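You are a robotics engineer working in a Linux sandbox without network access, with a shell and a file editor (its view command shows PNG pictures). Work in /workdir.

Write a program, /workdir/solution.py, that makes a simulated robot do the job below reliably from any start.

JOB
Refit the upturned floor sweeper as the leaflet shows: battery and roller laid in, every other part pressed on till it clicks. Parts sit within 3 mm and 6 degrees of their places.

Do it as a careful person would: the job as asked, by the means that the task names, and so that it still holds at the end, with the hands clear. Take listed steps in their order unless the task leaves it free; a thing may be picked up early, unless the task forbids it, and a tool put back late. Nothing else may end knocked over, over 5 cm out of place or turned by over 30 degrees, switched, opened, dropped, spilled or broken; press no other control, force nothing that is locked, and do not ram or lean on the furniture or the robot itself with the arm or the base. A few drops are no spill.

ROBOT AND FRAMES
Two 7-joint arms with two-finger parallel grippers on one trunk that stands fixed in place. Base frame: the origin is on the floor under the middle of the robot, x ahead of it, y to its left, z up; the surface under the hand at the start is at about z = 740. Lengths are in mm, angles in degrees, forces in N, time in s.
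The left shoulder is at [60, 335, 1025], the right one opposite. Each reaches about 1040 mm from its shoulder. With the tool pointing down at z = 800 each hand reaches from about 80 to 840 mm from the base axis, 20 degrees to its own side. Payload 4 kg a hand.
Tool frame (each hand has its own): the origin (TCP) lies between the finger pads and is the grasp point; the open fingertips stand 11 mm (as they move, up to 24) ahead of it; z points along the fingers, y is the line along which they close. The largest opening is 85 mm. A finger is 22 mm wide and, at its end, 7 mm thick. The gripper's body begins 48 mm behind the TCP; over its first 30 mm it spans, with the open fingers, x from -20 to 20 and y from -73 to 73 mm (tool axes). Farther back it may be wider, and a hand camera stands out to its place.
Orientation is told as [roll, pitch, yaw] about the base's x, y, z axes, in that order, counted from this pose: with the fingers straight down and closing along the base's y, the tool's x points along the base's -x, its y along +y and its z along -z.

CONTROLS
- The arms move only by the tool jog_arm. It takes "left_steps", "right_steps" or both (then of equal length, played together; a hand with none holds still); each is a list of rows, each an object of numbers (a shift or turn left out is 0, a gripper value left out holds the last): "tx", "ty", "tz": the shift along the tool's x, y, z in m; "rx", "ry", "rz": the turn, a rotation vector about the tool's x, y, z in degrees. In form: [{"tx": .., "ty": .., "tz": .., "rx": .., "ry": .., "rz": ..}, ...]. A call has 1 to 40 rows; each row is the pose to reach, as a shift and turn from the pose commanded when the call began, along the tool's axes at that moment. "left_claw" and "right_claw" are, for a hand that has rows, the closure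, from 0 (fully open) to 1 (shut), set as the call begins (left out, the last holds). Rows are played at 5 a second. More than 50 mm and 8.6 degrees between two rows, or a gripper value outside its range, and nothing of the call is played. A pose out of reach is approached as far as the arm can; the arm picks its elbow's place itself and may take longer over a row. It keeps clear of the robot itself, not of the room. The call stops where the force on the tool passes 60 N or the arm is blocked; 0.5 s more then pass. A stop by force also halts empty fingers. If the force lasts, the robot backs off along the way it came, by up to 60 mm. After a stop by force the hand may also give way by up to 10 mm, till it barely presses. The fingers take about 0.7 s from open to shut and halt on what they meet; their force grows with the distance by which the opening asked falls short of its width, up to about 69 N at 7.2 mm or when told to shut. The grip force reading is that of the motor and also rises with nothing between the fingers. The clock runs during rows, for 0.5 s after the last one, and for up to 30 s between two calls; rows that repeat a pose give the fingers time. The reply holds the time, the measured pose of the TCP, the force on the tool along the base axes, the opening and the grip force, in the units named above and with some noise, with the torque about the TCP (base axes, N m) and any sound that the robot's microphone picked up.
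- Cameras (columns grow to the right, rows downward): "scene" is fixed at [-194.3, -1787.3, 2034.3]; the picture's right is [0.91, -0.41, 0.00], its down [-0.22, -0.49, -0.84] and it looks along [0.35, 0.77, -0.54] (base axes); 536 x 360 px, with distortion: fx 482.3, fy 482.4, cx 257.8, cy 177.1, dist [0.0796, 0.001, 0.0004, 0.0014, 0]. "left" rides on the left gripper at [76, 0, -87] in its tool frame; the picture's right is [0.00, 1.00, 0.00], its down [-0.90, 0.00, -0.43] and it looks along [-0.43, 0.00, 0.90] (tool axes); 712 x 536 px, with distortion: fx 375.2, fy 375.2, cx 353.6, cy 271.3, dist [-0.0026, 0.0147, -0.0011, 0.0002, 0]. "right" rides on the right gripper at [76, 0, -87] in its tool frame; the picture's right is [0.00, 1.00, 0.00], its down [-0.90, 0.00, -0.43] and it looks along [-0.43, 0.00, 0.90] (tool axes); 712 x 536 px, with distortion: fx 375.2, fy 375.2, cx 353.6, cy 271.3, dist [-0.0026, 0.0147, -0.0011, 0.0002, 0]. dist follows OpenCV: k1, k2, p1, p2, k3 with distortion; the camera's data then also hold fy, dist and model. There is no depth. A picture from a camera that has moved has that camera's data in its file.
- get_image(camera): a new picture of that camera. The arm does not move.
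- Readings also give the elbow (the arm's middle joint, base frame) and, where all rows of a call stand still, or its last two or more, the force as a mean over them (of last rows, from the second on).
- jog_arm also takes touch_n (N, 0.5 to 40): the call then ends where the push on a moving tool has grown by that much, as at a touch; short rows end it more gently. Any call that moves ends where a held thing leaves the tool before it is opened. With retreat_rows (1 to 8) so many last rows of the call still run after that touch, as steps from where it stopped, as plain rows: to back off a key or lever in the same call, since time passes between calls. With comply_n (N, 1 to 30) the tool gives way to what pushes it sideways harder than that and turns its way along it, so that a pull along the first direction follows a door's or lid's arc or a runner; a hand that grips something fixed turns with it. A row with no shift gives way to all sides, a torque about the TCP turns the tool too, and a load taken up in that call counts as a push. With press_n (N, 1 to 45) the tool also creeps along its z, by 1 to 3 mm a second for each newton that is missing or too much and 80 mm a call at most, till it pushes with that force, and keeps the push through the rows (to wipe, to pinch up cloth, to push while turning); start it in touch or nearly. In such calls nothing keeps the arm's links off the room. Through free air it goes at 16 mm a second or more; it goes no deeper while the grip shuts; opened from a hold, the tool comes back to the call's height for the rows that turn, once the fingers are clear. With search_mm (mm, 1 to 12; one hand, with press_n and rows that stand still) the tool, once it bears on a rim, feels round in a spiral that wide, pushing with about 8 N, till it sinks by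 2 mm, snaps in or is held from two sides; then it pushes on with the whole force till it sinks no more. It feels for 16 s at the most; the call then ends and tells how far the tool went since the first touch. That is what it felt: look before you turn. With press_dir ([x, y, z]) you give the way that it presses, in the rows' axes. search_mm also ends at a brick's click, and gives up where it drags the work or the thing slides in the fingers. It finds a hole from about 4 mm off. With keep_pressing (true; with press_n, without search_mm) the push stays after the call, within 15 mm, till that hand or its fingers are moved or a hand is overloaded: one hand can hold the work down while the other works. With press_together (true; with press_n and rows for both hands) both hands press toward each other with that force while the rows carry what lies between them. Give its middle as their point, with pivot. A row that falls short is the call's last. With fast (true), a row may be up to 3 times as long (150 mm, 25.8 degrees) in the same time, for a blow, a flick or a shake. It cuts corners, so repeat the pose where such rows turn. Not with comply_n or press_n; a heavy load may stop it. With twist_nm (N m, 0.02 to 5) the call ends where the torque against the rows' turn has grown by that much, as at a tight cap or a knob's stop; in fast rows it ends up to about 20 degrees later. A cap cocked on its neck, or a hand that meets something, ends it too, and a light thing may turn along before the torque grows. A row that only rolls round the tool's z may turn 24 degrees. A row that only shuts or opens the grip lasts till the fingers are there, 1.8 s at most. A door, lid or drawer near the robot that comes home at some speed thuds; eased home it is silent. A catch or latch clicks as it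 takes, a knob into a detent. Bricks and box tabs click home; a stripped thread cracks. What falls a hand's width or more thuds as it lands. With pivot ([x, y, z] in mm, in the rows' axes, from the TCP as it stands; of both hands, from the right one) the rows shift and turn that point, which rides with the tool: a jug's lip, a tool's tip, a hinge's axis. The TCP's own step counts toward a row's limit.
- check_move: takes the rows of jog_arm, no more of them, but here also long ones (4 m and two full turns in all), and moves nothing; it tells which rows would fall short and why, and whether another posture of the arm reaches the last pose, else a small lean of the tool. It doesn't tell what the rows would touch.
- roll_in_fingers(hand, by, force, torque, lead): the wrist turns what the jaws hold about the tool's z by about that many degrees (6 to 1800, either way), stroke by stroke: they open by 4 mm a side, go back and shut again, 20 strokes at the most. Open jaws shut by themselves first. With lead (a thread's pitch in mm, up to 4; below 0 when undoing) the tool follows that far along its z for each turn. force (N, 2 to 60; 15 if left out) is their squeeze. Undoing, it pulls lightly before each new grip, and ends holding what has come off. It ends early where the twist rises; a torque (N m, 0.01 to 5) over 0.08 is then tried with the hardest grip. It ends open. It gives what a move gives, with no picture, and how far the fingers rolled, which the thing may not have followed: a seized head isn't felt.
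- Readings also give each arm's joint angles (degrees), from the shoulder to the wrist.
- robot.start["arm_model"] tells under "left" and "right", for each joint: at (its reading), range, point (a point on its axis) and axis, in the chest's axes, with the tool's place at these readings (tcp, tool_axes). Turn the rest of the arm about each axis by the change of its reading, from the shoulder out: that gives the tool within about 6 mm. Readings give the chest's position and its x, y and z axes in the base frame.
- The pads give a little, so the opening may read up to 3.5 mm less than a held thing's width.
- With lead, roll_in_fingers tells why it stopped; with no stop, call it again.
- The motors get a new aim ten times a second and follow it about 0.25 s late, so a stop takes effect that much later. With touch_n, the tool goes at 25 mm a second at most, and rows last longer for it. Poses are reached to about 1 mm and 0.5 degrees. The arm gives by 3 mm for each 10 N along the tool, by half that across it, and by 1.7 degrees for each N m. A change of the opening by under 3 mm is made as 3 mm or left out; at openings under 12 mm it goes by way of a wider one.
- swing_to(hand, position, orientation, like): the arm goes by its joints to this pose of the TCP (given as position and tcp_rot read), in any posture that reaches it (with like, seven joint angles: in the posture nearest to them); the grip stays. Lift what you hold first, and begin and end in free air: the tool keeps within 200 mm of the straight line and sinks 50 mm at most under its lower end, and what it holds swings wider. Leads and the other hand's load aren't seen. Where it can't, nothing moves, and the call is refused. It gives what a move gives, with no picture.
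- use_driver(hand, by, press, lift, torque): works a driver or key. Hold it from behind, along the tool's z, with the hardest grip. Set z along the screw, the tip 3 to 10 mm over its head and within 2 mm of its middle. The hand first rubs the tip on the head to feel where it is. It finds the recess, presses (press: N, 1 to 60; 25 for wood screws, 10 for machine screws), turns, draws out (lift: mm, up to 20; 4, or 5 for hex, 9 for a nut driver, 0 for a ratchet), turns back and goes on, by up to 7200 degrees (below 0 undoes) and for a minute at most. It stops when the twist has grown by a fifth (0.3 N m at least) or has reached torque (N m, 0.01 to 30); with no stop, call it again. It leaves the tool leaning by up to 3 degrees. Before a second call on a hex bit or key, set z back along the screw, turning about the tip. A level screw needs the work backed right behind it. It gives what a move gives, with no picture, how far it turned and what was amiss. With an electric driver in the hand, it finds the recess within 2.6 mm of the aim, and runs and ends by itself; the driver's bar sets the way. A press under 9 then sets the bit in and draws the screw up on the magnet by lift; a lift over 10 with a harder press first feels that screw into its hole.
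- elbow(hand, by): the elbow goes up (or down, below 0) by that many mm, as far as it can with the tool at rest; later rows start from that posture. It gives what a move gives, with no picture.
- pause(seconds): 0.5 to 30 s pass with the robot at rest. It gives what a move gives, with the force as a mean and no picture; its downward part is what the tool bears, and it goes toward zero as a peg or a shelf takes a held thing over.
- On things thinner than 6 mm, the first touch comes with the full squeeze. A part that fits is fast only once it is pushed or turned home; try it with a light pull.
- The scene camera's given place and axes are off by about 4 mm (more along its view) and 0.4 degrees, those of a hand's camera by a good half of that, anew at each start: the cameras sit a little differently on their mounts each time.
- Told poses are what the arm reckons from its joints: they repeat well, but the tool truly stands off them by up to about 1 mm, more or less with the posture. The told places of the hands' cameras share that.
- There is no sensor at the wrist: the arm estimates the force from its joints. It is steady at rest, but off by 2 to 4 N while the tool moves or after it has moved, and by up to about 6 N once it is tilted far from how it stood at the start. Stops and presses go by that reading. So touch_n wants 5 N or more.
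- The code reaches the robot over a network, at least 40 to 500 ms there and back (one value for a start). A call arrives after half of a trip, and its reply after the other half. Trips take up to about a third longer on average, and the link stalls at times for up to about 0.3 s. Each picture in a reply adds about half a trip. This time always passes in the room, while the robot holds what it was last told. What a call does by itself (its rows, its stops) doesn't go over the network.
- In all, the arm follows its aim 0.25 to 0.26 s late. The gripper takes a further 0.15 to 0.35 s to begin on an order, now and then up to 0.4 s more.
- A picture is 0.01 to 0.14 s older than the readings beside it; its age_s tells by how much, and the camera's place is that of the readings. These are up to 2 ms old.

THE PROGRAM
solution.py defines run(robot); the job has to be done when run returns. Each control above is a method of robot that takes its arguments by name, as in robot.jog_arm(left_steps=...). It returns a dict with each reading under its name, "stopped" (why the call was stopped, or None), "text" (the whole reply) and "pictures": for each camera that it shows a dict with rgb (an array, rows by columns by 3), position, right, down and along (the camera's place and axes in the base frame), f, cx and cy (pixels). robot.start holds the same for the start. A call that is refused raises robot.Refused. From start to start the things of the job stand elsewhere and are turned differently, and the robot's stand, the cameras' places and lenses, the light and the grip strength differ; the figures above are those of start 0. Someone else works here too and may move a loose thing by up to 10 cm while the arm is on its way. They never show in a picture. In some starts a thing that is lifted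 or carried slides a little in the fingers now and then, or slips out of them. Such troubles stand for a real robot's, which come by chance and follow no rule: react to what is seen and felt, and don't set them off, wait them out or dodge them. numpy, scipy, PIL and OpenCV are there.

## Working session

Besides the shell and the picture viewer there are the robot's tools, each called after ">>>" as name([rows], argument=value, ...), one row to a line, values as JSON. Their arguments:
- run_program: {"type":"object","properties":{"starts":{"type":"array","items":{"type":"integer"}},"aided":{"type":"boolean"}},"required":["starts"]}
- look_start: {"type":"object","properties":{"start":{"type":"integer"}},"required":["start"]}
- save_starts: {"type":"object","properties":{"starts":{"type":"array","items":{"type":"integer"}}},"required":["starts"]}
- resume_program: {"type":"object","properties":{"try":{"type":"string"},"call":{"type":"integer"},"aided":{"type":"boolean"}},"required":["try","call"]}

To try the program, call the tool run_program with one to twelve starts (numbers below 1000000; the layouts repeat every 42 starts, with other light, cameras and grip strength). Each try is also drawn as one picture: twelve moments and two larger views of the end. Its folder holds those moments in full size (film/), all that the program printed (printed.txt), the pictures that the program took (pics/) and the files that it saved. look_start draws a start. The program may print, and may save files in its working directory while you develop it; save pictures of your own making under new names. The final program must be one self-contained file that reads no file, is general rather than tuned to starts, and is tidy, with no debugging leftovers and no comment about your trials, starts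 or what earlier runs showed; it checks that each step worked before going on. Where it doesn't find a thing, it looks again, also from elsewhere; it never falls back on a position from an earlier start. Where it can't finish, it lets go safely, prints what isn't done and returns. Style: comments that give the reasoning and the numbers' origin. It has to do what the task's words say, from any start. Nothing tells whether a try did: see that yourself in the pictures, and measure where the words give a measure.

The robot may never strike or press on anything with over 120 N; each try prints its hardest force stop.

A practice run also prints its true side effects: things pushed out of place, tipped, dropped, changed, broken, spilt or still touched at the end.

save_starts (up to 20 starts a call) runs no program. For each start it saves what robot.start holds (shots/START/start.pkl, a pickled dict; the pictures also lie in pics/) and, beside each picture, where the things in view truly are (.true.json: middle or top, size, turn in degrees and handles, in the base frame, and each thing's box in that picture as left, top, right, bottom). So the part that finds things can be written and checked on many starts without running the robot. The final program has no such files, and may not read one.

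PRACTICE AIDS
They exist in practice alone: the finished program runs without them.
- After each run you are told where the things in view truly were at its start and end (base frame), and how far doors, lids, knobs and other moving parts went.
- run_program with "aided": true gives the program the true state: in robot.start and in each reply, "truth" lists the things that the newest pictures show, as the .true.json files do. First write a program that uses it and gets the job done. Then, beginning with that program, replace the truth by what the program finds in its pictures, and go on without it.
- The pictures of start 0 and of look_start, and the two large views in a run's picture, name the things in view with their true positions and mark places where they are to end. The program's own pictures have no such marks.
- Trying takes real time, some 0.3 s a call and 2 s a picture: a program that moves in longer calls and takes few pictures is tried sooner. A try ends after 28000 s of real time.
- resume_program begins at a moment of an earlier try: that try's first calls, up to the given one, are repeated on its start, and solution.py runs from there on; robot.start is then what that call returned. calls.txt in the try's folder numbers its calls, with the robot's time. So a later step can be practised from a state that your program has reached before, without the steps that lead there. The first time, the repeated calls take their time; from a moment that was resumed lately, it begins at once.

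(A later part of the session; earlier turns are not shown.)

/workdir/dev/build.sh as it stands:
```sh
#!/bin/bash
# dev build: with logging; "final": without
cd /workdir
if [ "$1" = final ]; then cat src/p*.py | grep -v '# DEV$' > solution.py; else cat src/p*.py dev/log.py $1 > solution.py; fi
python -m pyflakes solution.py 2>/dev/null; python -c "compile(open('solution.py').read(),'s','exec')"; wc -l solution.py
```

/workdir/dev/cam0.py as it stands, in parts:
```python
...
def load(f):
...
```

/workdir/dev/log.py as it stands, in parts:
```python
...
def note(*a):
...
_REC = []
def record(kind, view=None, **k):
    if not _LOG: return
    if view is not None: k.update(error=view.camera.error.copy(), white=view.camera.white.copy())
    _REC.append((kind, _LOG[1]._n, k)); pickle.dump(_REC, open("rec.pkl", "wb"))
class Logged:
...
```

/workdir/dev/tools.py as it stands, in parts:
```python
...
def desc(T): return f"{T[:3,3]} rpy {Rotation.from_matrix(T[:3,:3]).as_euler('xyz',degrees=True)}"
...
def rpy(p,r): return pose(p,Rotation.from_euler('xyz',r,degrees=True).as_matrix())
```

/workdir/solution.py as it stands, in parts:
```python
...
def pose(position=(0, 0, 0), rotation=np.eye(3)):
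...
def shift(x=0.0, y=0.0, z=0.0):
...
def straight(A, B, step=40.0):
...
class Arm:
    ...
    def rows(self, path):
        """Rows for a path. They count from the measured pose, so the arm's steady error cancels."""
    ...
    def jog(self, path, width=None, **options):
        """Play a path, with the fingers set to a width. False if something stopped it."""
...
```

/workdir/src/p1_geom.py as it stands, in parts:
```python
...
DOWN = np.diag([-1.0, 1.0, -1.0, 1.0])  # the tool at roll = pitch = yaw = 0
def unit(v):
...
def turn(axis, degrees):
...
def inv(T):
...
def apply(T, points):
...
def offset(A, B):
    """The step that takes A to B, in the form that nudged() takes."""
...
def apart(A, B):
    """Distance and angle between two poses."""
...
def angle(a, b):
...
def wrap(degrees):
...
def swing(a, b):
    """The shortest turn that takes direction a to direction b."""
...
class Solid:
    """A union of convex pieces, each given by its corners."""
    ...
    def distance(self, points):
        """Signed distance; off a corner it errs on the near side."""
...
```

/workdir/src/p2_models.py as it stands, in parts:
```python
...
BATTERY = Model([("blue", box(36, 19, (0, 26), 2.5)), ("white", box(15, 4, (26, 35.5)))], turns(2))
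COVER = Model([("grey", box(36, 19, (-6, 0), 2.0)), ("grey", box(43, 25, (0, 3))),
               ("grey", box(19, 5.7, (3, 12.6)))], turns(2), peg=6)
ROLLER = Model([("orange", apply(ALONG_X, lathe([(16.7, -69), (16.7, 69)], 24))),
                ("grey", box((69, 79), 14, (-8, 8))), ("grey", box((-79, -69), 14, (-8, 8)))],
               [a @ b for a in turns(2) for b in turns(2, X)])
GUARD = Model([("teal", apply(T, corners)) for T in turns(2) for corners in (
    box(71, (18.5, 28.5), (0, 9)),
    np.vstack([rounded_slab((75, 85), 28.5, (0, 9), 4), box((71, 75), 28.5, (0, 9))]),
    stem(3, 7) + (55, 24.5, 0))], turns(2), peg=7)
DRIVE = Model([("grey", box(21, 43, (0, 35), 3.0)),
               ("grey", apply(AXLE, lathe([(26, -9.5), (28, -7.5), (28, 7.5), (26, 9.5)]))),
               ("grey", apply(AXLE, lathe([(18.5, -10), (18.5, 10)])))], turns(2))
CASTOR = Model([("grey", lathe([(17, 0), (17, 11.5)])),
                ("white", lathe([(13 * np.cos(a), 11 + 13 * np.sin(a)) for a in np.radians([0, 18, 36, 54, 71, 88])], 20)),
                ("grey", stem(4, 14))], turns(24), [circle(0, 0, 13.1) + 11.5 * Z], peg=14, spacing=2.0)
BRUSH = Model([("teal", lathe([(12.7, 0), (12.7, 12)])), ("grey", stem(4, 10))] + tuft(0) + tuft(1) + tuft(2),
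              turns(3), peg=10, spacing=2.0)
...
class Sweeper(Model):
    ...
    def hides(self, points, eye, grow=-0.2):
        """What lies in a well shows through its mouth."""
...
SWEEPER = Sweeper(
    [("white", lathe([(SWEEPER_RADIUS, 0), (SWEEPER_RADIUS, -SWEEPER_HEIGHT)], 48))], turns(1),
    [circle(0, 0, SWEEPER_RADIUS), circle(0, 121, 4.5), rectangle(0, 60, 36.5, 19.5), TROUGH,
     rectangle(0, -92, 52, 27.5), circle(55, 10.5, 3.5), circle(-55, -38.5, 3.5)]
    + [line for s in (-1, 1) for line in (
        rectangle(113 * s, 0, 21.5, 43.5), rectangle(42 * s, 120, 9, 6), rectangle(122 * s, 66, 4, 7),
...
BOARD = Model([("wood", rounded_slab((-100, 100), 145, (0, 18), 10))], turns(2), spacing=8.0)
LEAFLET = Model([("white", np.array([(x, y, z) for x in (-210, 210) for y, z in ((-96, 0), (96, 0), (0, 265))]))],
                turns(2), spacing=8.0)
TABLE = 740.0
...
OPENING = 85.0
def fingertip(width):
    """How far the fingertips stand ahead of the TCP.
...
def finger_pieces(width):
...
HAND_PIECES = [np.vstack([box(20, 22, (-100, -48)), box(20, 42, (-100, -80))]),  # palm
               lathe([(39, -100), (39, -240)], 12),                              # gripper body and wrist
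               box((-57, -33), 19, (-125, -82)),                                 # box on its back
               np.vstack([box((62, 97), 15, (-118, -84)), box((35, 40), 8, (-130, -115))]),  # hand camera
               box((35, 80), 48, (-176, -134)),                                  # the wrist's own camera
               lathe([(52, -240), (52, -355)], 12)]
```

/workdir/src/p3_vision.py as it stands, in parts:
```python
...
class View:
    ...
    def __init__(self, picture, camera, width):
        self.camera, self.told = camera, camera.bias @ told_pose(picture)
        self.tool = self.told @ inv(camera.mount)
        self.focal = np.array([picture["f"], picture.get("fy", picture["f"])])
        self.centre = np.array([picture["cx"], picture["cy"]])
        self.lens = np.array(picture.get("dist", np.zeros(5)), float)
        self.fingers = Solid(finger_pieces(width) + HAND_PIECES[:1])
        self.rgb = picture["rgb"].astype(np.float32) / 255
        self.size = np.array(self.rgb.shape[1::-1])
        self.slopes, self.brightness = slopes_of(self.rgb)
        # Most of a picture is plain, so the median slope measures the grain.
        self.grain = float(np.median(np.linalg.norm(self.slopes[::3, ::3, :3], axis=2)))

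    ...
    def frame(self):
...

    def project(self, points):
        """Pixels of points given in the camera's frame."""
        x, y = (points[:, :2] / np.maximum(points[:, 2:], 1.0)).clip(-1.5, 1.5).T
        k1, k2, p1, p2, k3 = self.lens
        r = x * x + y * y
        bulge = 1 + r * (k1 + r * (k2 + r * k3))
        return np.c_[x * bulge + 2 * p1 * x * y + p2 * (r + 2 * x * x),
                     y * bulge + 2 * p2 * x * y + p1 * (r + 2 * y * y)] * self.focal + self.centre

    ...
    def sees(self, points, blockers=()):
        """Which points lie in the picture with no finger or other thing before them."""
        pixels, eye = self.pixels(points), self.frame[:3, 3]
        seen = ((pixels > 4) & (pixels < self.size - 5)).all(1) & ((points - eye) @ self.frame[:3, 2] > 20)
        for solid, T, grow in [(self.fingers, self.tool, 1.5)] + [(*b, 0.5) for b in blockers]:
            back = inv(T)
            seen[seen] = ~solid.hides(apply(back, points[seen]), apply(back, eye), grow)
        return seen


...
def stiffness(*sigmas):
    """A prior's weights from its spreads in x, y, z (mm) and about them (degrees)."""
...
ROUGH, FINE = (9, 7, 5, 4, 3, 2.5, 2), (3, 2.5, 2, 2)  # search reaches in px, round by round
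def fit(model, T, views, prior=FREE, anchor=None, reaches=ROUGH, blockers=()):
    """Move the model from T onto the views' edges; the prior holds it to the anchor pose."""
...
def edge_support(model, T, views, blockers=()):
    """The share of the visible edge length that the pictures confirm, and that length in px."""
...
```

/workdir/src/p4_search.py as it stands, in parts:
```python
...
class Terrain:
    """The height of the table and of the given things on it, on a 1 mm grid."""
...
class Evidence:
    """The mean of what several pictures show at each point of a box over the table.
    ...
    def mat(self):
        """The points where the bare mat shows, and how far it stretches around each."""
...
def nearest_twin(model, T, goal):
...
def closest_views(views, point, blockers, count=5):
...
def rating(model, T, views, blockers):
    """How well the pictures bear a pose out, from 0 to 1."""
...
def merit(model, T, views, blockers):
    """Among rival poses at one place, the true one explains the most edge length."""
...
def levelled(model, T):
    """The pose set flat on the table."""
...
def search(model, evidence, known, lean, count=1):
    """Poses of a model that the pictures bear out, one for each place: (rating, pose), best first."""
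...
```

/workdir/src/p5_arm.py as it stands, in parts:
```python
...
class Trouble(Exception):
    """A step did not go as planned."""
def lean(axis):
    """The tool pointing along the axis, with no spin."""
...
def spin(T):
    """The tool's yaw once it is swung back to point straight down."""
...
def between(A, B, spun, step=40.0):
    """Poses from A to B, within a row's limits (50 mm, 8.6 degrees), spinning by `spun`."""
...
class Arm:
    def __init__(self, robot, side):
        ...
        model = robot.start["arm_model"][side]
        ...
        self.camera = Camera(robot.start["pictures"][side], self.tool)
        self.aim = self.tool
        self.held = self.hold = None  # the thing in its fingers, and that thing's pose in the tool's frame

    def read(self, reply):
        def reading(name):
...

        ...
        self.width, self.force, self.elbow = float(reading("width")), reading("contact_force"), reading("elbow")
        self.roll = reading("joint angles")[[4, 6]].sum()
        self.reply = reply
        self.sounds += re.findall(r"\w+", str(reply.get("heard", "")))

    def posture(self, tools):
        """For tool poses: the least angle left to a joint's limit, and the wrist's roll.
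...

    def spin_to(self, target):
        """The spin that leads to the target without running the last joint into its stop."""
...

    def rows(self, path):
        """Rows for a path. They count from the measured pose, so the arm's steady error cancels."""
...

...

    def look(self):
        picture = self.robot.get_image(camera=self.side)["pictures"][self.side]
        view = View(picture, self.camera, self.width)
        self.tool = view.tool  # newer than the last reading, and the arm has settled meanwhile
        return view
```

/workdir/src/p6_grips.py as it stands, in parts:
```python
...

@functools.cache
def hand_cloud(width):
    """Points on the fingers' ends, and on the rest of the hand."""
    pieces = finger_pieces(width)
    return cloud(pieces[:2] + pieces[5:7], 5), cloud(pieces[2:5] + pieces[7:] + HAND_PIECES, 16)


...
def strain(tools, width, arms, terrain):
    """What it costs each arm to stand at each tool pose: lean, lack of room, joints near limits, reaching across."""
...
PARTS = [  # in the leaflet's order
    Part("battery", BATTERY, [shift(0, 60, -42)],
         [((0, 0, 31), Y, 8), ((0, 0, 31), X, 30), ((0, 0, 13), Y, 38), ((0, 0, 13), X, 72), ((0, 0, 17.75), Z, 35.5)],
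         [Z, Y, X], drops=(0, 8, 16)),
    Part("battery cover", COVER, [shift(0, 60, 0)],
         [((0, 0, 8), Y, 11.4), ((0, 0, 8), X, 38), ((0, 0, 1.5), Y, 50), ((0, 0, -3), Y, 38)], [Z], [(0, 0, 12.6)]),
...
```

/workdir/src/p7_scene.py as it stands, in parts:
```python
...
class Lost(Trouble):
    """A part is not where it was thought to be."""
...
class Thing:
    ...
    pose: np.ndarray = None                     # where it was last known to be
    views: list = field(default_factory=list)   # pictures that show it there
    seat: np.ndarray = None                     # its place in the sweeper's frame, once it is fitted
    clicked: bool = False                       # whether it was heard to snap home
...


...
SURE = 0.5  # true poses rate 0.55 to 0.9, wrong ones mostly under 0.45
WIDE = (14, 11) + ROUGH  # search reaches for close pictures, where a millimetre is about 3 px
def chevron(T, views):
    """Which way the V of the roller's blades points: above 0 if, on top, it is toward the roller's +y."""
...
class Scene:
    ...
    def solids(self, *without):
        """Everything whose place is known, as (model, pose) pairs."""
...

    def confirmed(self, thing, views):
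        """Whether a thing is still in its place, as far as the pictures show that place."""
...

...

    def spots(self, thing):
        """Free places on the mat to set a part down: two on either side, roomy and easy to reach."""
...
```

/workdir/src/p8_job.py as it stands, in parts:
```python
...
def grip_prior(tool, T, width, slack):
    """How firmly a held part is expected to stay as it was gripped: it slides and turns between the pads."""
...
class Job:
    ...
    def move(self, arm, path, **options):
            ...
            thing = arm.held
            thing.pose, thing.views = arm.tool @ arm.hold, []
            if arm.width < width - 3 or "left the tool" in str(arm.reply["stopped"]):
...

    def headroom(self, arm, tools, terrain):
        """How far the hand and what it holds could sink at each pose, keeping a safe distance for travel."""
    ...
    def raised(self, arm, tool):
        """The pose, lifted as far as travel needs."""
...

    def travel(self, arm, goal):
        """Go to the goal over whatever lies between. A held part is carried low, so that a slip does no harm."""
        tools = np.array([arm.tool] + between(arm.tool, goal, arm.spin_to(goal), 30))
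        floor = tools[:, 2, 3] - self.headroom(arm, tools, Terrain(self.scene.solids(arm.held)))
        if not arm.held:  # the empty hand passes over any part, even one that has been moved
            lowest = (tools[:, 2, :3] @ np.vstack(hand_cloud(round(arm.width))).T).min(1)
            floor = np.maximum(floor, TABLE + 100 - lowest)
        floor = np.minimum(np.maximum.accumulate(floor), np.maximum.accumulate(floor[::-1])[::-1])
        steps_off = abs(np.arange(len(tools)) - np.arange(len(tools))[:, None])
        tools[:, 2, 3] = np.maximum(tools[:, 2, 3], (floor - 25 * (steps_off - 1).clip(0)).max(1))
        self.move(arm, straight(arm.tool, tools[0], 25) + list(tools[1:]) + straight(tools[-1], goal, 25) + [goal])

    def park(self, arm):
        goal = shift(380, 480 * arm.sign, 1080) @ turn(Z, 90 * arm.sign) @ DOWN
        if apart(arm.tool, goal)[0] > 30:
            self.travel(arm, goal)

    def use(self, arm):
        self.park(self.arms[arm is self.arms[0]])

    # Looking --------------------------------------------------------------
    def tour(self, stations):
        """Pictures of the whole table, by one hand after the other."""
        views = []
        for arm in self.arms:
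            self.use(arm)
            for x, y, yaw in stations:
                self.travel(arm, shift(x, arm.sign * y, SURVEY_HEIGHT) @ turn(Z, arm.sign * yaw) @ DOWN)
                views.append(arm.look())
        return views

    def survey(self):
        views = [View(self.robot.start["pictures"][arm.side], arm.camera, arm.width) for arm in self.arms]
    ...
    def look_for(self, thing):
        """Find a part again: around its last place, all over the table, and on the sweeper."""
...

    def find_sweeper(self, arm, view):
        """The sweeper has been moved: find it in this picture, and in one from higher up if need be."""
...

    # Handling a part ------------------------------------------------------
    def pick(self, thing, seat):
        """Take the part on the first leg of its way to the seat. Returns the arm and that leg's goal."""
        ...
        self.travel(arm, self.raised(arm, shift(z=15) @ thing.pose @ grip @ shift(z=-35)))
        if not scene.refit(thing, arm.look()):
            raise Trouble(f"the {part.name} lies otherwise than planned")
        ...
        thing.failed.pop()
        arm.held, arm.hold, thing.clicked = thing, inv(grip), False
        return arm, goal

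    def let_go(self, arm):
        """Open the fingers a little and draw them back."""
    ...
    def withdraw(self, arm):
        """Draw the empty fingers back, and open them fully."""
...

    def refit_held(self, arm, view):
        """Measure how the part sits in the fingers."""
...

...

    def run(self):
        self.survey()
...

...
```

View /workdir/tmp/a.png

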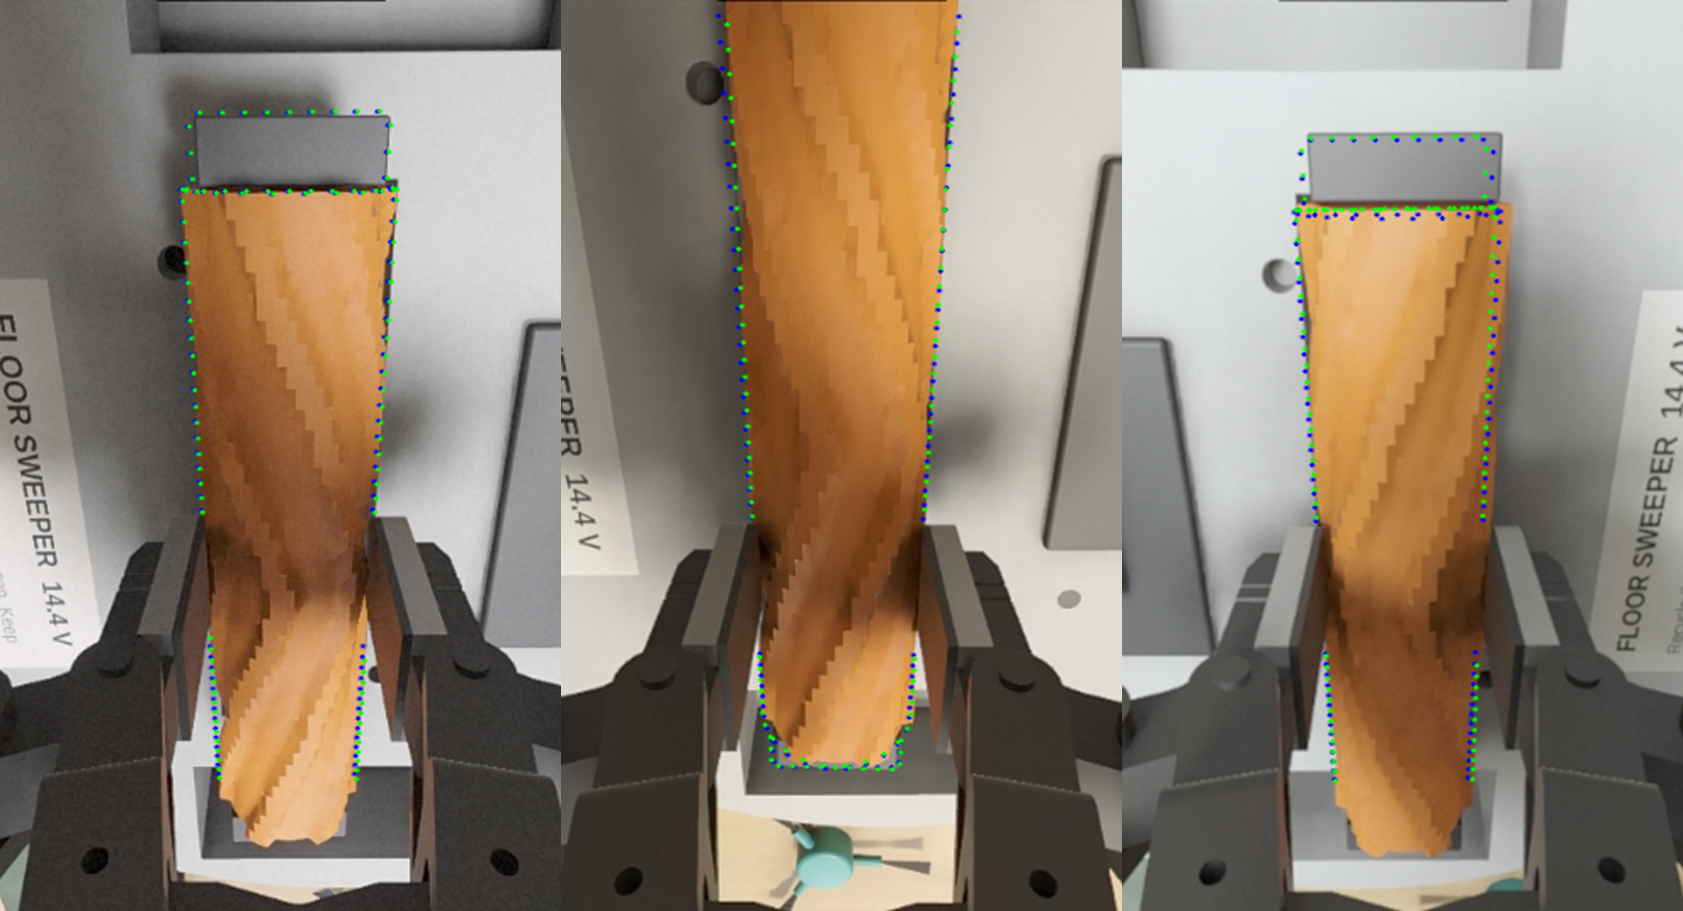

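```bash
cd /workdir; grep "^185 " runs/014_start3/log.txt; cat > dev/t24.py <<'E'
exec(open('/workdir/dev/tools.py').read())
class R: pass
r=R(); r.start=pickle.load(open('/workdir/runs/014_start3/start.pkl','rb'))
arm=Arm(r,'left'); print(arm.limits, arm.upper,arm.fore,arm.hand,arm.shoulder)
A=rpy([839.9,394.3,794.8],[-0.5,60.4,-120.7])@DOWN
print(arm.posture(A[None]), spin(A))
part=PARTS[4]
hold=inv(A)@rpy([873.6,451.3,783.6],[-90.3,-0.4,149.7])
goal=rpy([579.8,98.2,775.0+55],[0,0,-93.7])
for tw in part.twins:
    B=goal@tw@inv(hold); print(desc(B@DOWN), arm.posture(B[None]), spin(B))
    arm.tool=A; arm.roll=arm.posture(A[None])[1][0]
    sp=arm.spin_to(B); print('spin',sp)
    path=np.array(between(A,B,sp,30)); m,ro=arm.posture(path); print(m.round(0)); print(ro.round(0))
E
OMP_NUM_THREADS=1 python dev/t24.py
```

```text
185 jog_arm l steps=31 t=426.5 p=[686.2, 227.6, 852.2] r=[-36.4, -12.8, 105.9] F=[0.1, 0.0, -0.3] w=17.8 el=1270 {'left hand out of reach, approached as far as the arm can': 'row 26 (row 26: joint 7 at its end (1 is at the shoulder); short by 11.0 mm and 7.0 degrees)'}
[175. 126. 175. 145. 175. 117. 175.] 420.7095316248492 314.39188920835727 309.5000161550884 [  59.7  335.7 1025. ]
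(array([33.1]), array([-27.21])) -120.40899182967239
[568.25  98.53 896.16] rpy [ -0.04 -29.9   -3.53] (array([36.74]), array([162.33])) -3.5376603989039626
spin -243.1286685692316
[35. 36. 36. 39. 41. 43. 46. 46. 46. 47. 47. 48. 47. 46. 45. 44. 43. 44. 44. 45. 45. 46. 46. 47. 47. 48. 48. 48. 48. 47. 46. 45. 44. 43. 42. 41. 40. 40. 39.
 38. 37. 37.]
[-23. -20. -28. -23. -19. -15. -10.  -6.  -2.   3.   7.  12.  17.  21.  26.  31.  35.  48.  53.  58.  62.  67.  72.  76.  81.  86.  90.  95. 100. 105. 109.
 114. 119. 124. 129. 133. 138. 143. 148. 153. 158. 162.]
[591.35  97.87 896.16] rpy [ -0.04 -29.9  176.47] (array([-15.]), array([-11.23])) 176.46233960109603
spin -63.12866856923158
[ 33.  33.  33.  32.  30.  28.  26.  23.  19.  15.  11.   6.   0.  -9. -15. -15. -15. -15. -15. -15. -15. -15.]
[-26. -24. -23. -21. -19. -17. -15. -13. -11.  -9.  -7.  -5.  -2.   1.   3.   2.  -0.  -2.  -4.  -7.  -9. -11.]
```

```bash
cd /workdir; cat > dev/x3.py <<'E'

def run(robot):
    import pickle
    class R:
        start = dict(pickle.load(open('/workdir/runs/014_start3/start.pkl','rb')), **{k:v for k,v in robot.start.items() if k!='pictures'}) if False else robot.start
    def rpy(p,r): return pose(p,Rotation.from_euler('xyz',r,degrees=True).as_matrix())
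    print([k for k in robot.start])
    arm=Arm.__new__(Arm); arm.robot=robot; arm.side='left'; arm.sign=1; arm.sounds=[]
    arm.upper,arm.fore,arm.hand,arm.shoulder,arm.limits=420.7,314.4,309.5,np.array([59.7,335.7,1025]),np.array([175.,126,175,145,175,117,175])
    arm.read(robot.start); arm.aim=arm.tool
    print(robot.start['left_joint angles'], robot.start['left_elbow'], arm.posture(arm.tool[None]))
    B=rpy([568.25,98.53,920],[-0.04,-29.9,-3.53])@DOWN
    arm.jog(straight(arm.tool,shift(z=100)@arm.tool))
    path=between(arm.tool,B,arm.spin_to(B),30)
    r=robot.check_move(left_steps=arm.rows(path[:26])); print({k:v for k,v in r.items()})
    r=robot.check_move(left_steps=arm.rows(path[:6])); print({k:v for k,v in r.items()})
    r=robot.check_move(left_steps=arm.rows(path[:40])); print({k:v for k,v in r.items()})
    for i in range(0,len(path),4):
        ok=arm.jog(path[i:i+4]); print(i,ok,arm.reply['left_joint angles'],arm.reply['left_elbow'],np.round(arm.posture(arm.tool[None]),0).ravel())
        if not ok: break
E
cat src/p*.py dev/x3.py > solution.py
```

```text
(no output)
```

>>> resume_program(try="014_start3", call=184)

```text
start 3: the program ran to its end; ended at 432 s after 10 calls; force stops 0; side effects: sweeper drive1 is still touched; picture: runs/015_start3/film.png
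truly, at the start (base frame, mm): floor sweeper middle [572.0, -23.0, 775.0], turned -92.0 degrees; battery pack middle [616.0, 217.0, 776.0], turned -92.0 degrees; brush roller middle [487.0, 361.0, 774.0], turned -103.0 degrees; battery cover middle [644.0, -267.0, 761.0], turned -84.0 degrees; roller guard middle [514.0, -383.0, 759.0], turned 6.0 degrees; drive unit middle [399.0, 223.0, 779.0], turned 80.0 degrees; side brush middle [524.0, 220.0, 759.0], turned -92.0 degrees; drive unit middle [431.0, -279.0, 779.0], turned -88.0 degrees; side brush middle [554.0, -277.0, 759.0], turned -84.0 degrees; ball castor middle [681.0, 421.0, 757.0], turned -107.0 degrees; guard board middle [547.0, -317.0, 749.0], turned -84.0 degrees; roller board middle [514.0, 255.0, 749.0], turned -92.0 degrees
truly, at the end (base frame, mm): floor sweeper middle [573.0, -15.0, 775.0], turned -94.0 degrees; battery pack middle [633.0, -18.0, 786.0], turned -94.0 degrees; brush roller middle [559.0, -13.0, 802.0], turned -94.0 degrees; battery cover middle [633.0, -19.0, 814.0], turned -94.0 degrees; roller guard middle [559.0, -14.0, 812.0], turned 86.0 degrees; drive unit middle [715.0, 241.0, 877.0], turned 14.0 degrees; side brush middle [524.0, 220.0, 759.0], turned -92.0 degrees; drive unit middle [431.0, -279.0, 779.0], turned -81.0 degrees; side brush middle [554.0, -277.0, 759.0], turned -84.0 degrees; ball castor middle [681.0, 421.0, 757.0], turned -107.0 degrees; roller board middle [514.0, 255.0, 749.0], turned -92.0 degrees; sweeper leaflet middle [843.0, -23.0, 873.0], turned -89.0 degrees; guard board middle [547.0, -317.0, 749.0], turned -84.0 degrees
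['stopped', 'text', 'time', 'left_position', 'left_tcp_rot', 'left_contact_force', 'left_mean force', 'left_moment', 'left_width', 'left_finger_force', 'left_joint angles', 'left_elbow', 'right_position', 'right_tcp_rot', 'right_contact_force', 'right_mean force', 'right_moment', 'right_width', 'right_finger_force', 'right_joint angles', 'right_elbow', "left joints allow a turn about the tool's z of", 'chest position', 'chest axes', 'pictures', 'arm_model']
[28.0, 79.5, 39.2, 49.9, -150.6, -47.6, 78.4] [429.0, 142.1, 1098.0] (array([33.13970042]), array([-27.22395054]))
{'stopped': None, 'text': 'left hand would fall short: row 23, 24, 25, 26 (row 23: joint 7 at its end (1 is at the shoulder); short by 5.0 mm and 3.0 degrees; another posture of the arm reaches the last pose)', 'left hand would fall short': 'row 23, 24, 25, 26 (row 23: joint 7 at its end (1 is at the shoulder); short by 5.0 mm and 3.0 degrees; another posture of the arm reaches the last pose)', 'pictures': {}}
{'stopped': None, 'text': 'every row is in reach', 'every row is in reach': '', 'pictures': {}}
{'stopped': None, 'text': 'left hand would fall short: row 23, 24, 25, 26, 27, 28, 29, 30, 31, 32, 33, 34 (row 23: joint 7 at its end (1 is at the shoulder); short by 5.0 mm and 3.0 degrees; another posture of the arm reaches the last pose)', 'left hand would fall short': 'row 23, 24, 25, 26, 27, 28, 29, 30, 31, 32, 33, 34 (row 23: joint 7 at its end (1 is at the shoulder); short by 5.0 mm and 3.0 degrees; another posture of the arm reaches the last pose)', 'pictures': {}}
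0 True [30.0, 63.7, 33.0, 60.7, -145.5, -47.5, 104.0] [391.1, 146.0, 1208.0] [41. -8.]
4 True [30.4, 57.5, 26.3, 68.8, -139.3, -45.2, 121.4] [371.0, 155.1, 1248.0] [47. -2.]
8 True [30.5, 52.5, 20.8, 74.8, -135.4, -43.9, 139.5] [352.0, 164.9, 1279.1] [52. 16.]
12 True [29.8, 47.5, 15.4, 80.9, -132.7, -42.1, 158.4] [333.0, 180.1, 1308.0] [48. 42.]
16 True [22.9, 42.9, 0.5, 85.4, -124.3, -44.6, 174.9] [326.1, 223.0, 1333.0] [51. 60.]
20 False [-6.7, 55.2, -58.3, 88.2, -88.8, -76.0, 174.8] [399.0, 378.0, 1269.0] [52. 71.]
```

```bash
cd /workdir; python - <<'E'
p='src/p3_vision.py'; s=open(p).read()
s=s.replace("""        self.fingers = Solid(finger_pieces(width) + HAND_PIECES[:1])
""","""        self.hands = [(hand_solid(round(width), 1), self.tool)]
""")
s=s.replace("""        for solid, T, grow in [(self.fingers, self.tool, 1.5)] + [(*b, 0.5) for b in blockers]:""","""        for solid, T, grow in [(*hand, 1.5) for hand in self.hands] + [(*b, 0.5) for b in blockers]:""")
s=s.replace("""    def project(self, points):""","""    def move(self, T):
        \"\"\"Correct the picture's place.\"\"\"
        self.told, self.hands[0] = T @ self.told, (self.hands[0][0], T @ self.tool)

    def project(self, points):""")
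open(p,'w').write(s)

p='src/p2_models.py'; s=open(p).read()
s+='''

@functools.cache
def hand_solid(width, pieces=len(HAND_PIECES)):
    return Solid(finger_pieces(width) + HAND_PIECES[:pieces])
'''
open(p,'w').write(s)

p='src/p5_arm.py'; s=open(p).read()
a=s.index("    def spin_to(self, target):"); b=s.index("    def rows(self, path):")
s=s[:a]+'''    def upright(self, tool):
        """The pose with the tool pointing down, or leaning outward as far as its reach needs."""
        outward = unit((tool[:3, 3] - self.shoulder) * (1, 1, 0))
        tools = np.array([shift(*tool[:3, 3]) @ lean(slope * outward - Z) @ turn(-Z, spin(tool)) for slope in (0, 0.2, 0.4, 0.7)])
        return tools[self.posture(tools)[0].clip(None, 15).argmax()]

    def path_to(self, goal):
        """Poses that lead to the goal. It spins the way that keeps the last joint off its stops.

        Between two leaning poses the wrist could straighten and flip over; then the way is by upright ones.
        """
        paths = []
        for first, last in (self.tool, goal), (self.upright(self.tool), self.upright(goal)):
            rolls = self.posture(np.array([self.tool, first, last]))[1]
            wanted = self.sign * (self.roll - rolls[0] + rolls[1] - rolls[2])
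            middle = between(first, last, wanted + wrap(spin(last) - spin(first) - wanted), 30)
            paths.append(middle if first is self.tool else straight(self.tool, first) + middle + straight(last, goal))
        direct, roundabout = (self.posture(np.array(path))[0].min() for path in paths)
        return paths[int(direct < min(15, roundabout - 1))]

'''+s[b:]
s=s.replace("""        self.roll = reading("joint angles")[[4, 6]].sum()
""","""        self.joints = reading("joint angles")
        self.roll = self.joints[4] + self.joints[6]
""")
s=s.replace("""        self.aim = self.tool
        self.held =""","""        self.aim, self.first_joints = self.tool, self.joints
        self.held =""")
s=s.replace("""    def look(self):""","""    def swing(self, goal):
        \"\"\"Go by the joints to a pose, in a posture like the first one.\"\"\"
        angles = Rotation.from_matrix((goal @ DOWN)[:3, :3]).as_euler("xyz", degrees=True)
        self.read(self.robot.swing_to(hand=self.side, position=goal[:3, 3].tolist(), orientation=angles.tolist(),
                                      like=self.first_joints.tolist()))
        self.aim = self.tool

    def look(self):""")
open(p,'w').write(s)

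p='src/p7_scene.py'; s=open(p).read()
a=s.index("    def confirmed(self"); b=s.index("    def spots(self")
s=s[:a]+'''    def best_fit(self, thing, starts, views, reaches=ROUGH):
        """A thing's best pose near the given ones and their lookalikes, and its rating."""
        model, known = thing.model, self.solids(thing)
        tilt = 80 / model.radius  # a thing that lies still is seldom over 1.5 mm higher or lower at its rim than thought
        fits = [fit(model, T @ move, views, stiffness(5, 5, 1, tilt, tilt, 5), reaches=reaches, blockers=known)
                for T in starts for move in [np.eye(4), *(thing.part.lookalikes if thing.part else ())]]
        T = max(fits, key=lambda T: merit(model, T, views, known))
        return rating(model, T, views, known), T if thing.part else levelled(model, T)

    def confirmed(self, thing, views):
        """Whether a thing is still in its place, as far as the pictures show that place."""
        model = thing.model
        middle = apply(thing.pose, model.middle * (model is not SWEEPER)) + 5 * Z
        views = [view for view in closest_views(views, middle, self.solids(thing)) if np.linalg.norm(view.frame[:3, 3] - middle) < 420]
        if len(views) < 2:
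            return True
        rated, T = self.best_fit(thing, [thing.pose], views)
        if rated > SURE:
            thing.pose = T
        return rated > SURE

    def review(self, views, box, on_sweeper):
        """Search a box for all that is missing or has moved, on top of the sweeper too if so told.

        Grey parts come last, when the rest is known and no longer distracts.
        """
        missing = [thing for thing in self.things if thing.seat is None
                   and (thing.pose is None or not self.confirmed(thing, views))]
        for thing in missing:
            if thing.part:
                thing.pose = None
        for model in SWEEPER, BOARD, LEAFLET, GUARD, ROLLER, BRUSH, BATTERY, DRIVE, COVER, CASTOR:
            wanted = [thing for thing in missing if thing.model is model]
            if not wanted:
                continue
            loose = wanted[0].part is not None
            known = [] if model is SWEEPER else self.solids(*wanted, *self.parts * (not loose))
            masked = [solid for solid in known if solid[0] is not BOARD and not (solid[0] is SWEEPER and on_sweeper)]
            found = search(model, Evidence(views, *box, masked), known, 0.15 * loose, len(wanted))
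            note("found", len(wanted), wanted[0].part and wanted[0].part.name, *[x for pair in found[:3] for x in pair])  # DEV
            found = [T for rated, T in found if rated > SURE]
            if not loose:  # a sliver of something else can rate well, but explains little
                found.sort(key=lambda T: -merit(model, T, views, known))
            for thing, T in zip(wanted, found):
                close = closest_views(views, apply(T, model.middle) + 5 * Z, known)
                T = self.best_fit(thing, [T], close)[1] if loose else T
                thing.pose = T @ turn(Z, 180 * (model is ROLLER and chevron(T, close) < 0))

    def refit(self, thing, views, *guesses):
        """Measure a part in close pictures. True if it lies as expected."""
        before = thing.pose
        rated, T = self.best_fit(thing, [before, *guesses], views, WIDE)
        note("refit", thing.part.name, rated, T, apart(before, T))  # DEV
        if rated < SURE - 0.05:
            raise Lost(f"the {thing.part.name} is not where it was")
        thing.pose = nearest_twin(thing.model, T, before)
        return np.all(np.less(apart(before, thing.pose), (12, 15)))

    def refit_sweeper(self, views):
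        """The sweeper's pose as the first picture has it, the arm's own small errors included; None if it has moved.

        The other picture is shifted to agree, so that the two measure a part against the sweeper.
        """
        blockers, poses = self.solids(self.sweeper), []
        for view in list(views):
            T = fit(SWEEPER, self.sweeper.pose, [view], stiffness(10, 10, 1.5, 0.5, 0.5, 5), reaches=WIDE, blockers=blockers)
            support = edge_support(SWEEPER, T, [view], blockers)[0]
            note("sweeper", support, T, apart(self.sweeper.pose, T))  # DEV
            if support > SURE:
                poses.append(T)
                view.move(poses[0] @ inv(T))
                self.sweeper.pose = levelled(SWEEPER, poses[0])
            elif poses:
                views.remove(view)
            else:
                return None
        return poses[0]

'''+s[b:]
s=s.replace("    views: list = field(default_factory=list)   # pictures that show it there\n","")
open(p,'w').write(s)

p='src/p8_job.py'; s=open(p).read()
s=s.replace("thing.pose, thing.views = arm.tool @ arm.hold, []","thing.pose = arm.tool @ arm.hold")
a=s.index("    def travel(self"); b=s.index("    def use(self")
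s=s[:a]+'''    def travel(self, arm, goal):
        """Go to the goal over whatever lies between. A held part is carried low, so that a slip does no harm."""
        if arm.joints[5] < 0 or abs(arm.joints[4]) > 135:
            self.untangle(arm)
        tools = np.array([arm.tool] + arm.path_to(goal))
        floor = tools[:, 2, 3] - self.headroom(arm, tools, Terrain(self.scene.solids(arm.held)))
        if not arm.held:  # the empty hand passes over any part, even one that has been moved
            lowest = (tools[:, 2, :3] @ np.vstack(hand_cloud(round(arm.width))).T).min(1)
            floor = np.maximum(floor, TABLE + 100 - lowest)
        floor = np.minimum(np.maximum.accumulate(floor), np.maximum.accumulate(floor[::-1])[::-1])
        steps_off = abs(np.arange(len(tools)) - np.arange(len(tools))[:, None])
        tools[:, 2, 3] = np.maximum(tools[:, 2, 3], (floor - 25 * (steps_off - 1).clip(0)).max(1))
        self.move(arm, straight(arm.tool, tools[0], 25) + list(tools[1:]) + straight(tools[-1], goal, 25) + [goal])

    def untangle(self, arm):
        """Bring an arm that has ended in an odd posture back to its usual one, high over everything."""
        note("UNTANGLE", arm.joints)  # DEV
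        back = unit((arm.shoulder - arm.tool[:3, 3]) * (1, 1, 0)) * (np.linalg.norm(arm.shoulder - arm.tool[:3, 3]) > 650)
        arm.jog(straight(arm.tool, shift(*100 * back + (1100 - arm.tool[2, 3]) * Z) @ arm.tool))
        arm.swing(self.rest(arm))

    def rest(self, arm):
        return shift(380, 480 * arm.sign, 1080) @ turn(Z, 90 * arm.sign) @ DOWN

    def park(self, arm):
        if apart(arm.tool, self.rest(arm))[0] > 30:
            self.travel(arm, self.rest(arm))

    def other(self, arm):
        return self.arms[arm is self.arms[0]]

'''+s[b:]
s=s.replace("self.park(self.arms[arm is self.arms[0]])","self.park(self.other(arm))")
a=s.index("    def find_sweeper(self"); b=s.index("    # Handling a part")
s=s[:a]+'''    def find_sweeper(self, arm, views):
        """The sweeper has been moved: find it in these pictures, and in one from higher up if need be."""
        scene = self.scene
        for rise in 60, 0:
            held = [(arm.held.model, view.tool @ arm.hold) for view in views if arm.held and view.camera is arm.camera]
            middle = scene.sweeper.pose[:3, 3]
            for rated, T in search(SWEEPER, Evidence(views, middle - (280, 280, 76), middle + (280, 280, 20), held), held, 0)[:1]:
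                note("found sweeper", rated, T)  # DEV
                if rated > SURE + 0.1:
                    scene.sweeper.pose = T
                    return
            if rise:
                self.move(arm, straight(arm.tool, shift(z=rise) @ arm.tool, 20))
                views.append(arm.look())
        raise Trouble("the sweeper is not where it was")

    def watch(self, arm, thing):
        """Set the other hand's camera to see the thing from the side: one picture hardly tells depth and tilt."""
        helper, model = self.other(arm), thing.model
        middle, hand = apply(thing.pose, model.middle), hand_solid(round(arm.width))
        tools = np.array([shift(*middle) @ turn(Z, bearing) @ turn(Y, slant) @ DOWN @ turn(Z, yaw) @ shift(55, 0, -210)
                          for slant in (25, 40, 55) for bearing in range(0, 360, 20) for yaw in range(0, 360, 45)])
        margin, roll = helper.posture(tools)
        wrists = tools[:, :3, 3] - helper.hand * tools[:, :3, 2] - apply(arm.tool, -arm.hand * Z)
        index = np.flatnonzero((margin > 15) & (helper.sign * wrists[:, 1] > 180))
        index = index[self.headroom(helper, tools[index], Terrain(self.scene.solids())) > 10]
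        own_sight, points = middle - (arm.tool @ arm.camera.mount)[:3, 3], apply(thing.pose, model.patches[::5])
        worth = {}
        for k in index:
            eye = (tools[k] @ helper.camera.mount)[:3, 3]
            shown = 1 - hand.hides(apply(inv(arm.tool), points), apply(inv(arm.tool), eye), 1.5).mean()
            # Past 55 degrees from above, the marks on the sweeper's floor get too flat to measure.
            worth[k] = (shown + np.sin(np.radians(angle(middle - eye, own_sight))) - abs(angle(eye - middle, Z) - 50) / 50
                        + min(margin[k], 35) / 100 - abs(roll[k] - helper.roll) / 1000)
        for k in sorted(worth, key=worth.get, reverse=True):
            if hand.distance(apply(inv(arm.tool) @ tools[k], np.vstack(hand_cloud(OPENING)))).min() > 50:
                self.travel(helper, tools[k])
                return

    def look_with_both(self, arm):
        """This hand's picture, and the other hand's if that is not parked."""
        views, helper = [arm.look()], self.other(arm)
        if apart(helper.tool, self.rest(helper))[0] > 30:
            views.append(helper.look())
            views[1].hands.append((hand_solid(round(arm.width)), arm.tool))
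        return views

'''+s[b:]
s=s.replace("if not scene.refit(thing, arm.look()):","if not scene.refit(thing, [arm.look()]):")
a=s.index("    def refit_held(self"); b=s.index("    def run(self):")
s=s[:a]+'''    def refit_held(self, arm, views):
        """Measure how the part sits in the fingers."""
        model, expected = arm.held.model, arm.tool @ arm.hold
        prior = grip_prior(arm.tool, expected, arm.width, 1)
        fits = [fit(model, expected, views, prior, reaches=reaches) for reaches in (FINE, WIDE)]
        supports = [edge_support(model, T, views)[0] for T in fits]
        T = fits[int(supports[1] > supports[0] + 0.02)]
        note("held", *supports, offset(arm.hold, inv(arm.tool) @ T) * (1, 1, 1, 57.3, 57.3, 57.3))  # DEV
        record("held", name=arm.held.part.name, expected=expected, T=T, views=views, width=arm.width)  # DEV
        arm.hold, arm.held.pose = inv(arm.tool) @ T, T

    def handiest(self, arm, goal):
        """Of the goal's twins, the one that the arm reaches best with the part as it holds it."""
        thing = arm.held
        tools = goal @ thing.part.twins @ inv(arm.hold)
        costs = strain(tools, arm.width, [arm], Terrain(self.scene.solids(thing)))[0].clip(0, 100)
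        return goal @ thing.part.twins[(costs + abs(arm.posture(tools)[1] - arm.roll) / 200).argmin()]

    def set_down(self, arm, goal):
        """Set the held part down on the mat."""
        self.travel(arm, self.raised(arm, shift(z=10) @ self.handiest(arm, goal) @ inv(arm.hold)))
        self.lower(arm, shift(z=-4) @ goal)
        self.let_go(arm)

    def line_up(self, arm, place):
        """Bring the held part just over a place in the sweeper's frame. Returns that place's pose, as last seen."""
        scene, thing = self.scene, arm.held
        over = shift(z=4 - apply(place, thing.model.corners)[:, 2].min()) @ place
        for _ in range(5):
            if apart(thing.pose, scene.sweeper.pose @ over)[0] > 25:
                self.use(arm)
                self.travel(arm, self.raised(arm, shift(z=6) @ scene.sweeper.pose @ over @ inv(arm.hold)))
                self.watch(arm, thing)
            views = self.look_with_both(arm)
            sweeper = scene.refit_sweeper(views)
            if sweeper is None:
                self.find_sweeper(arm, views)
                continue
            self.refit_held(arm, views)
            record("goal", goal=sweeper @ place)  # DEV
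            error = offset(thing.pose, sweeper @ over)
            note("error", error * (1, 1, 1, 57.3, 57.3, 57.3))  # DEV
            tool = sweeper @ over @ inv(arm.hold)
            self.move(arm, straight(arm.tool, tool, 5) + [tool])
            if np.linalg.norm(error[:2]) < 2.5 and np.linalg.norm(error[3:]) < 0.04:
                break
        else:
            raise Trouble(f"the {thing.part.name} could not be lined up")
        for _ in range(4):  # the joints stick, so that a move ends up to 1 mm off
            miss = offset(thing.pose, sweeper @ over)[:3] * (1, 1, 0)
            note("miss", miss)  # DEV
            if np.linalg.norm(miss) < 0.6:
                break
            self.move(arm, [shift(*0.6 * miss) @ arm.tool] * 2)
        return sweeper @ place

    def lower(self, arm, goal):
        """Lower the held part straight down to its goal. Returns how far over it the part has stopped."""
        end = shift(z=goal[2, 3] - arm.held.pose[2, 3]) @ arm.tool
        self.move(arm, straight(arm.tool, end, 3) + [end], touch_n=8)
        note("down", offset(arm.held.pose, goal)[:3])  # DEV
        return arm.held.pose[2, 3] - goal[2, 3]

    def press(self, arm, force, **options):
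        """Push straight down, then ease off: the arm is a spring, and would go on pushing."""
        self.move(arm, [arm.tool] * 8, press_n=force, press_dir=-Z, **options)
        self.move(arm, [arm.tool] * 5, press_n=4, press_dir=-Z)

    def insert(self, arm, seat, drop):
        """Put the held part into its seat, and press it home if it is of the kind that clicks."""
        thing, sweeper = arm.held, self.scene.sweeper
        place = inv(sweeper.pose) @ self.handiest(arm, sweeper.pose @ shift(z=drop) @ seat)
        for attempt in range(3):
            goal = self.line_up(arm, place)
            above = arm.tool
            if self.lower(arm, goal) > 3.5 and attempt:  # a catch holds a part up by under 2.5 mm, a rim by 5 or more
                self.press(arm, 10, search_mm=4)
                note("searched", offset(thing.pose, goal)[:3])  # DEV
            if thing.pose[2, 3] - goal[2, 3] < 3.5:
                break
            for _ in range(2):  # the first move only takes the push off
                self.move(arm, straight(arm.tool, shift(z=above[2, 3] - arm.tool[2, 3]) @ arm.tool, 5))
        else:
            raise Trouble(f"the {thing.part.name} did not go in")
        for force in 30, 45:
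            if thing.part.clicks and "snap" not in arm.sounds:
                self.press(arm, force)
                note("pressed", offset(thing.pose, goal)[:3])  # DEV
        record("seated", tool=arm.tool, sounds=list(arm.sounds))  # DEV
        self.let_go(arm)
        self.inspect(arm, thing, shift(z=-drop) @ place)

    def press_home(self, thing, seat):
        """Press a part that stands in its seat with the shut fingertips."""
        scene = self.scene
        for point in thing.part.pushes:
            top = apply(scene.sweeper.pose @ seat, np.array(point, float))
            tools = np.array([shift(*top + 10 * Z) @ lean(slope * unit(top * (1, 1, 0)) - Z) @ turn(Z, yaw) @ shift(z=-fingertip(0))
                              for slope in (0, 0.2, 0.4) for yaw in range(0, 360, 30)])
            costs = strain(tools, 0, self.arms, Terrain(scene.solids()))
            which, index = np.unravel_index(costs.argmin(), costs.shape)
            arm = self.arms[which]
            self.use(arm)
            self.travel(arm, self.raised(arm, shift(z=15) @ tools[index]))
            self.move(arm, straight(arm.tool, tools[index], 5), width=0)
            arm.sounds.clear()
            self.move(arm, straight(arm.tool, shift(z=-12) @ arm.tool, 3), touch_n=8)
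            self.press(arm, 45)
            thing.clicked |= "snap" in arm.sounds
            self.withdraw(arm)
        self.watch(arm, thing)
        self.inspect(arm, thing, seat)

    def inspect(self, arm, thing, seat):
        """Measure a part that has just been let go over its seat."""
        thing.clicked |= "snap" in arm.sounds
        views = self.look_with_both(arm)
        self.park(self.other(arm))
        sweeper = self.scene.refit_sweeper(views)
        if sweeper is None:
            raise Lost("the sweeper is not where it was")
        self.scene.refit(thing, views, sweeper @ seat)
        thing.pose = self.scene.sweeper.pose @ inv(sweeper) @ thing.pose
        record("inspect", name=thing.part.name, expected=sweeper @ seat, T=thing.pose, views=views, width=arm.width)  # DEV

    def advance(self, thing, seat):
        """One leg of a part's way: pick it up, then set it down turned or put it into its seat."""
        arm, goal = self.pick(thing, seat)
        drop = (inv(self.scene.sweeper.pose) @ goal - seat)[:3, 3]
        if np.linalg.norm(drop) < 20:
            self.insert(arm, seat, drop[2])
        else:
            self.set_down(arm, goal)

    def fit_in(self, thing):
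        """Bring one part into its seat, starting over whenever something goes wrong."""
        scene, part = self.scene, thing.part
        seats = [seat for seat in part.seats if not any(seat is other.seat for other in scene.parts)]
        lost = thing.pose is None
        for _ in range(8):
            if lost and not self.look_for(thing):
                raise Trouble(f"the {part.name} was not found")
            lost = False
            seat = min(seats, key=lambda seat: apart(scene.sweeper.pose @ seat, thing.pose)[0])
            error = min((offset(scene.sweeper.pose @ seat @ twin, thing.pose) for twin in part.twins), key=lambda e: np.linalg.norm(e[3:]))
            note("state", part.name, error * (1, 1, 1, 57.3, 57.3, 57.3), thing.clicked)  # DEV
            stands_in = np.linalg.norm(error[:2]) < 3 and error[2] < 3 + 3 * part.clicks and np.degrees(np.linalg.norm(error[3:])) < 6 + 6 * part.clicks
            if stands_in and (thing.clicked or not part.clicks):
                thing.seat = seat
                return
            try:
                if stands_in:
                    self.press_home(thing, seat)
                else:
                    self.advance(thing, seat)
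            except Trouble as trouble:
                note("TROUBLE", trouble)  # DEV
                lost = isinstance(trouble, Lost)
                for arm in self.arms:
                    if arm.held:
                        raise
                    if arm.width < OPENING - 2:
                        self.withdraw(arm)
        raise Trouble(f"the {part.name} would not go into its place")

'''+s[b:]
s=s.replace("thing, inv(grip), False\n","thing, inv(grip), False\n        arm.sounds.clear()\n")
open(p,'w').write(s)

p='dev/log.py'; s=open(p).read()
s=s.replace("def record(kind, view=None, **k):","def record(kind, views=None, **k):")
s=s.replace("""    if view is not None: k.update(error=view.camera.error.copy(), white=view.camera.white.copy())
""","""    if views is not None: k.update(views=[dict(n=v.n, told=v.told, tool=v.tool, error=v.camera.error.copy(), white=v.camera.white.copy()) for v in views])
""")
s=s.replace(""" el={r[side+'_elbow'][2]:.0f}\"""",""" j={[round(x) for x in r[side+'_joint angles'][3:]]}\"""")
open(p,'w').write(s)
p='src/p5_arm.py'; s=open(p).read()
s=s.replace("        self.tool = view.tool ","        view.n = self.robot._n  # DEV\n        self.tool = view.tool ")
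open(p,'w').write(s)
E
grep -n "spin_to\|\.views\|\.fingers" src/*.py; dev/build.sh
```

```text
src/p4_search.py:85:        self.views, self.low = views, np.float32(low)
src/p4_search.py:242:        views = closest_views(evidence.views, spot + 5 * Z, known) if lean else evidence.views
1718 solution.py
```

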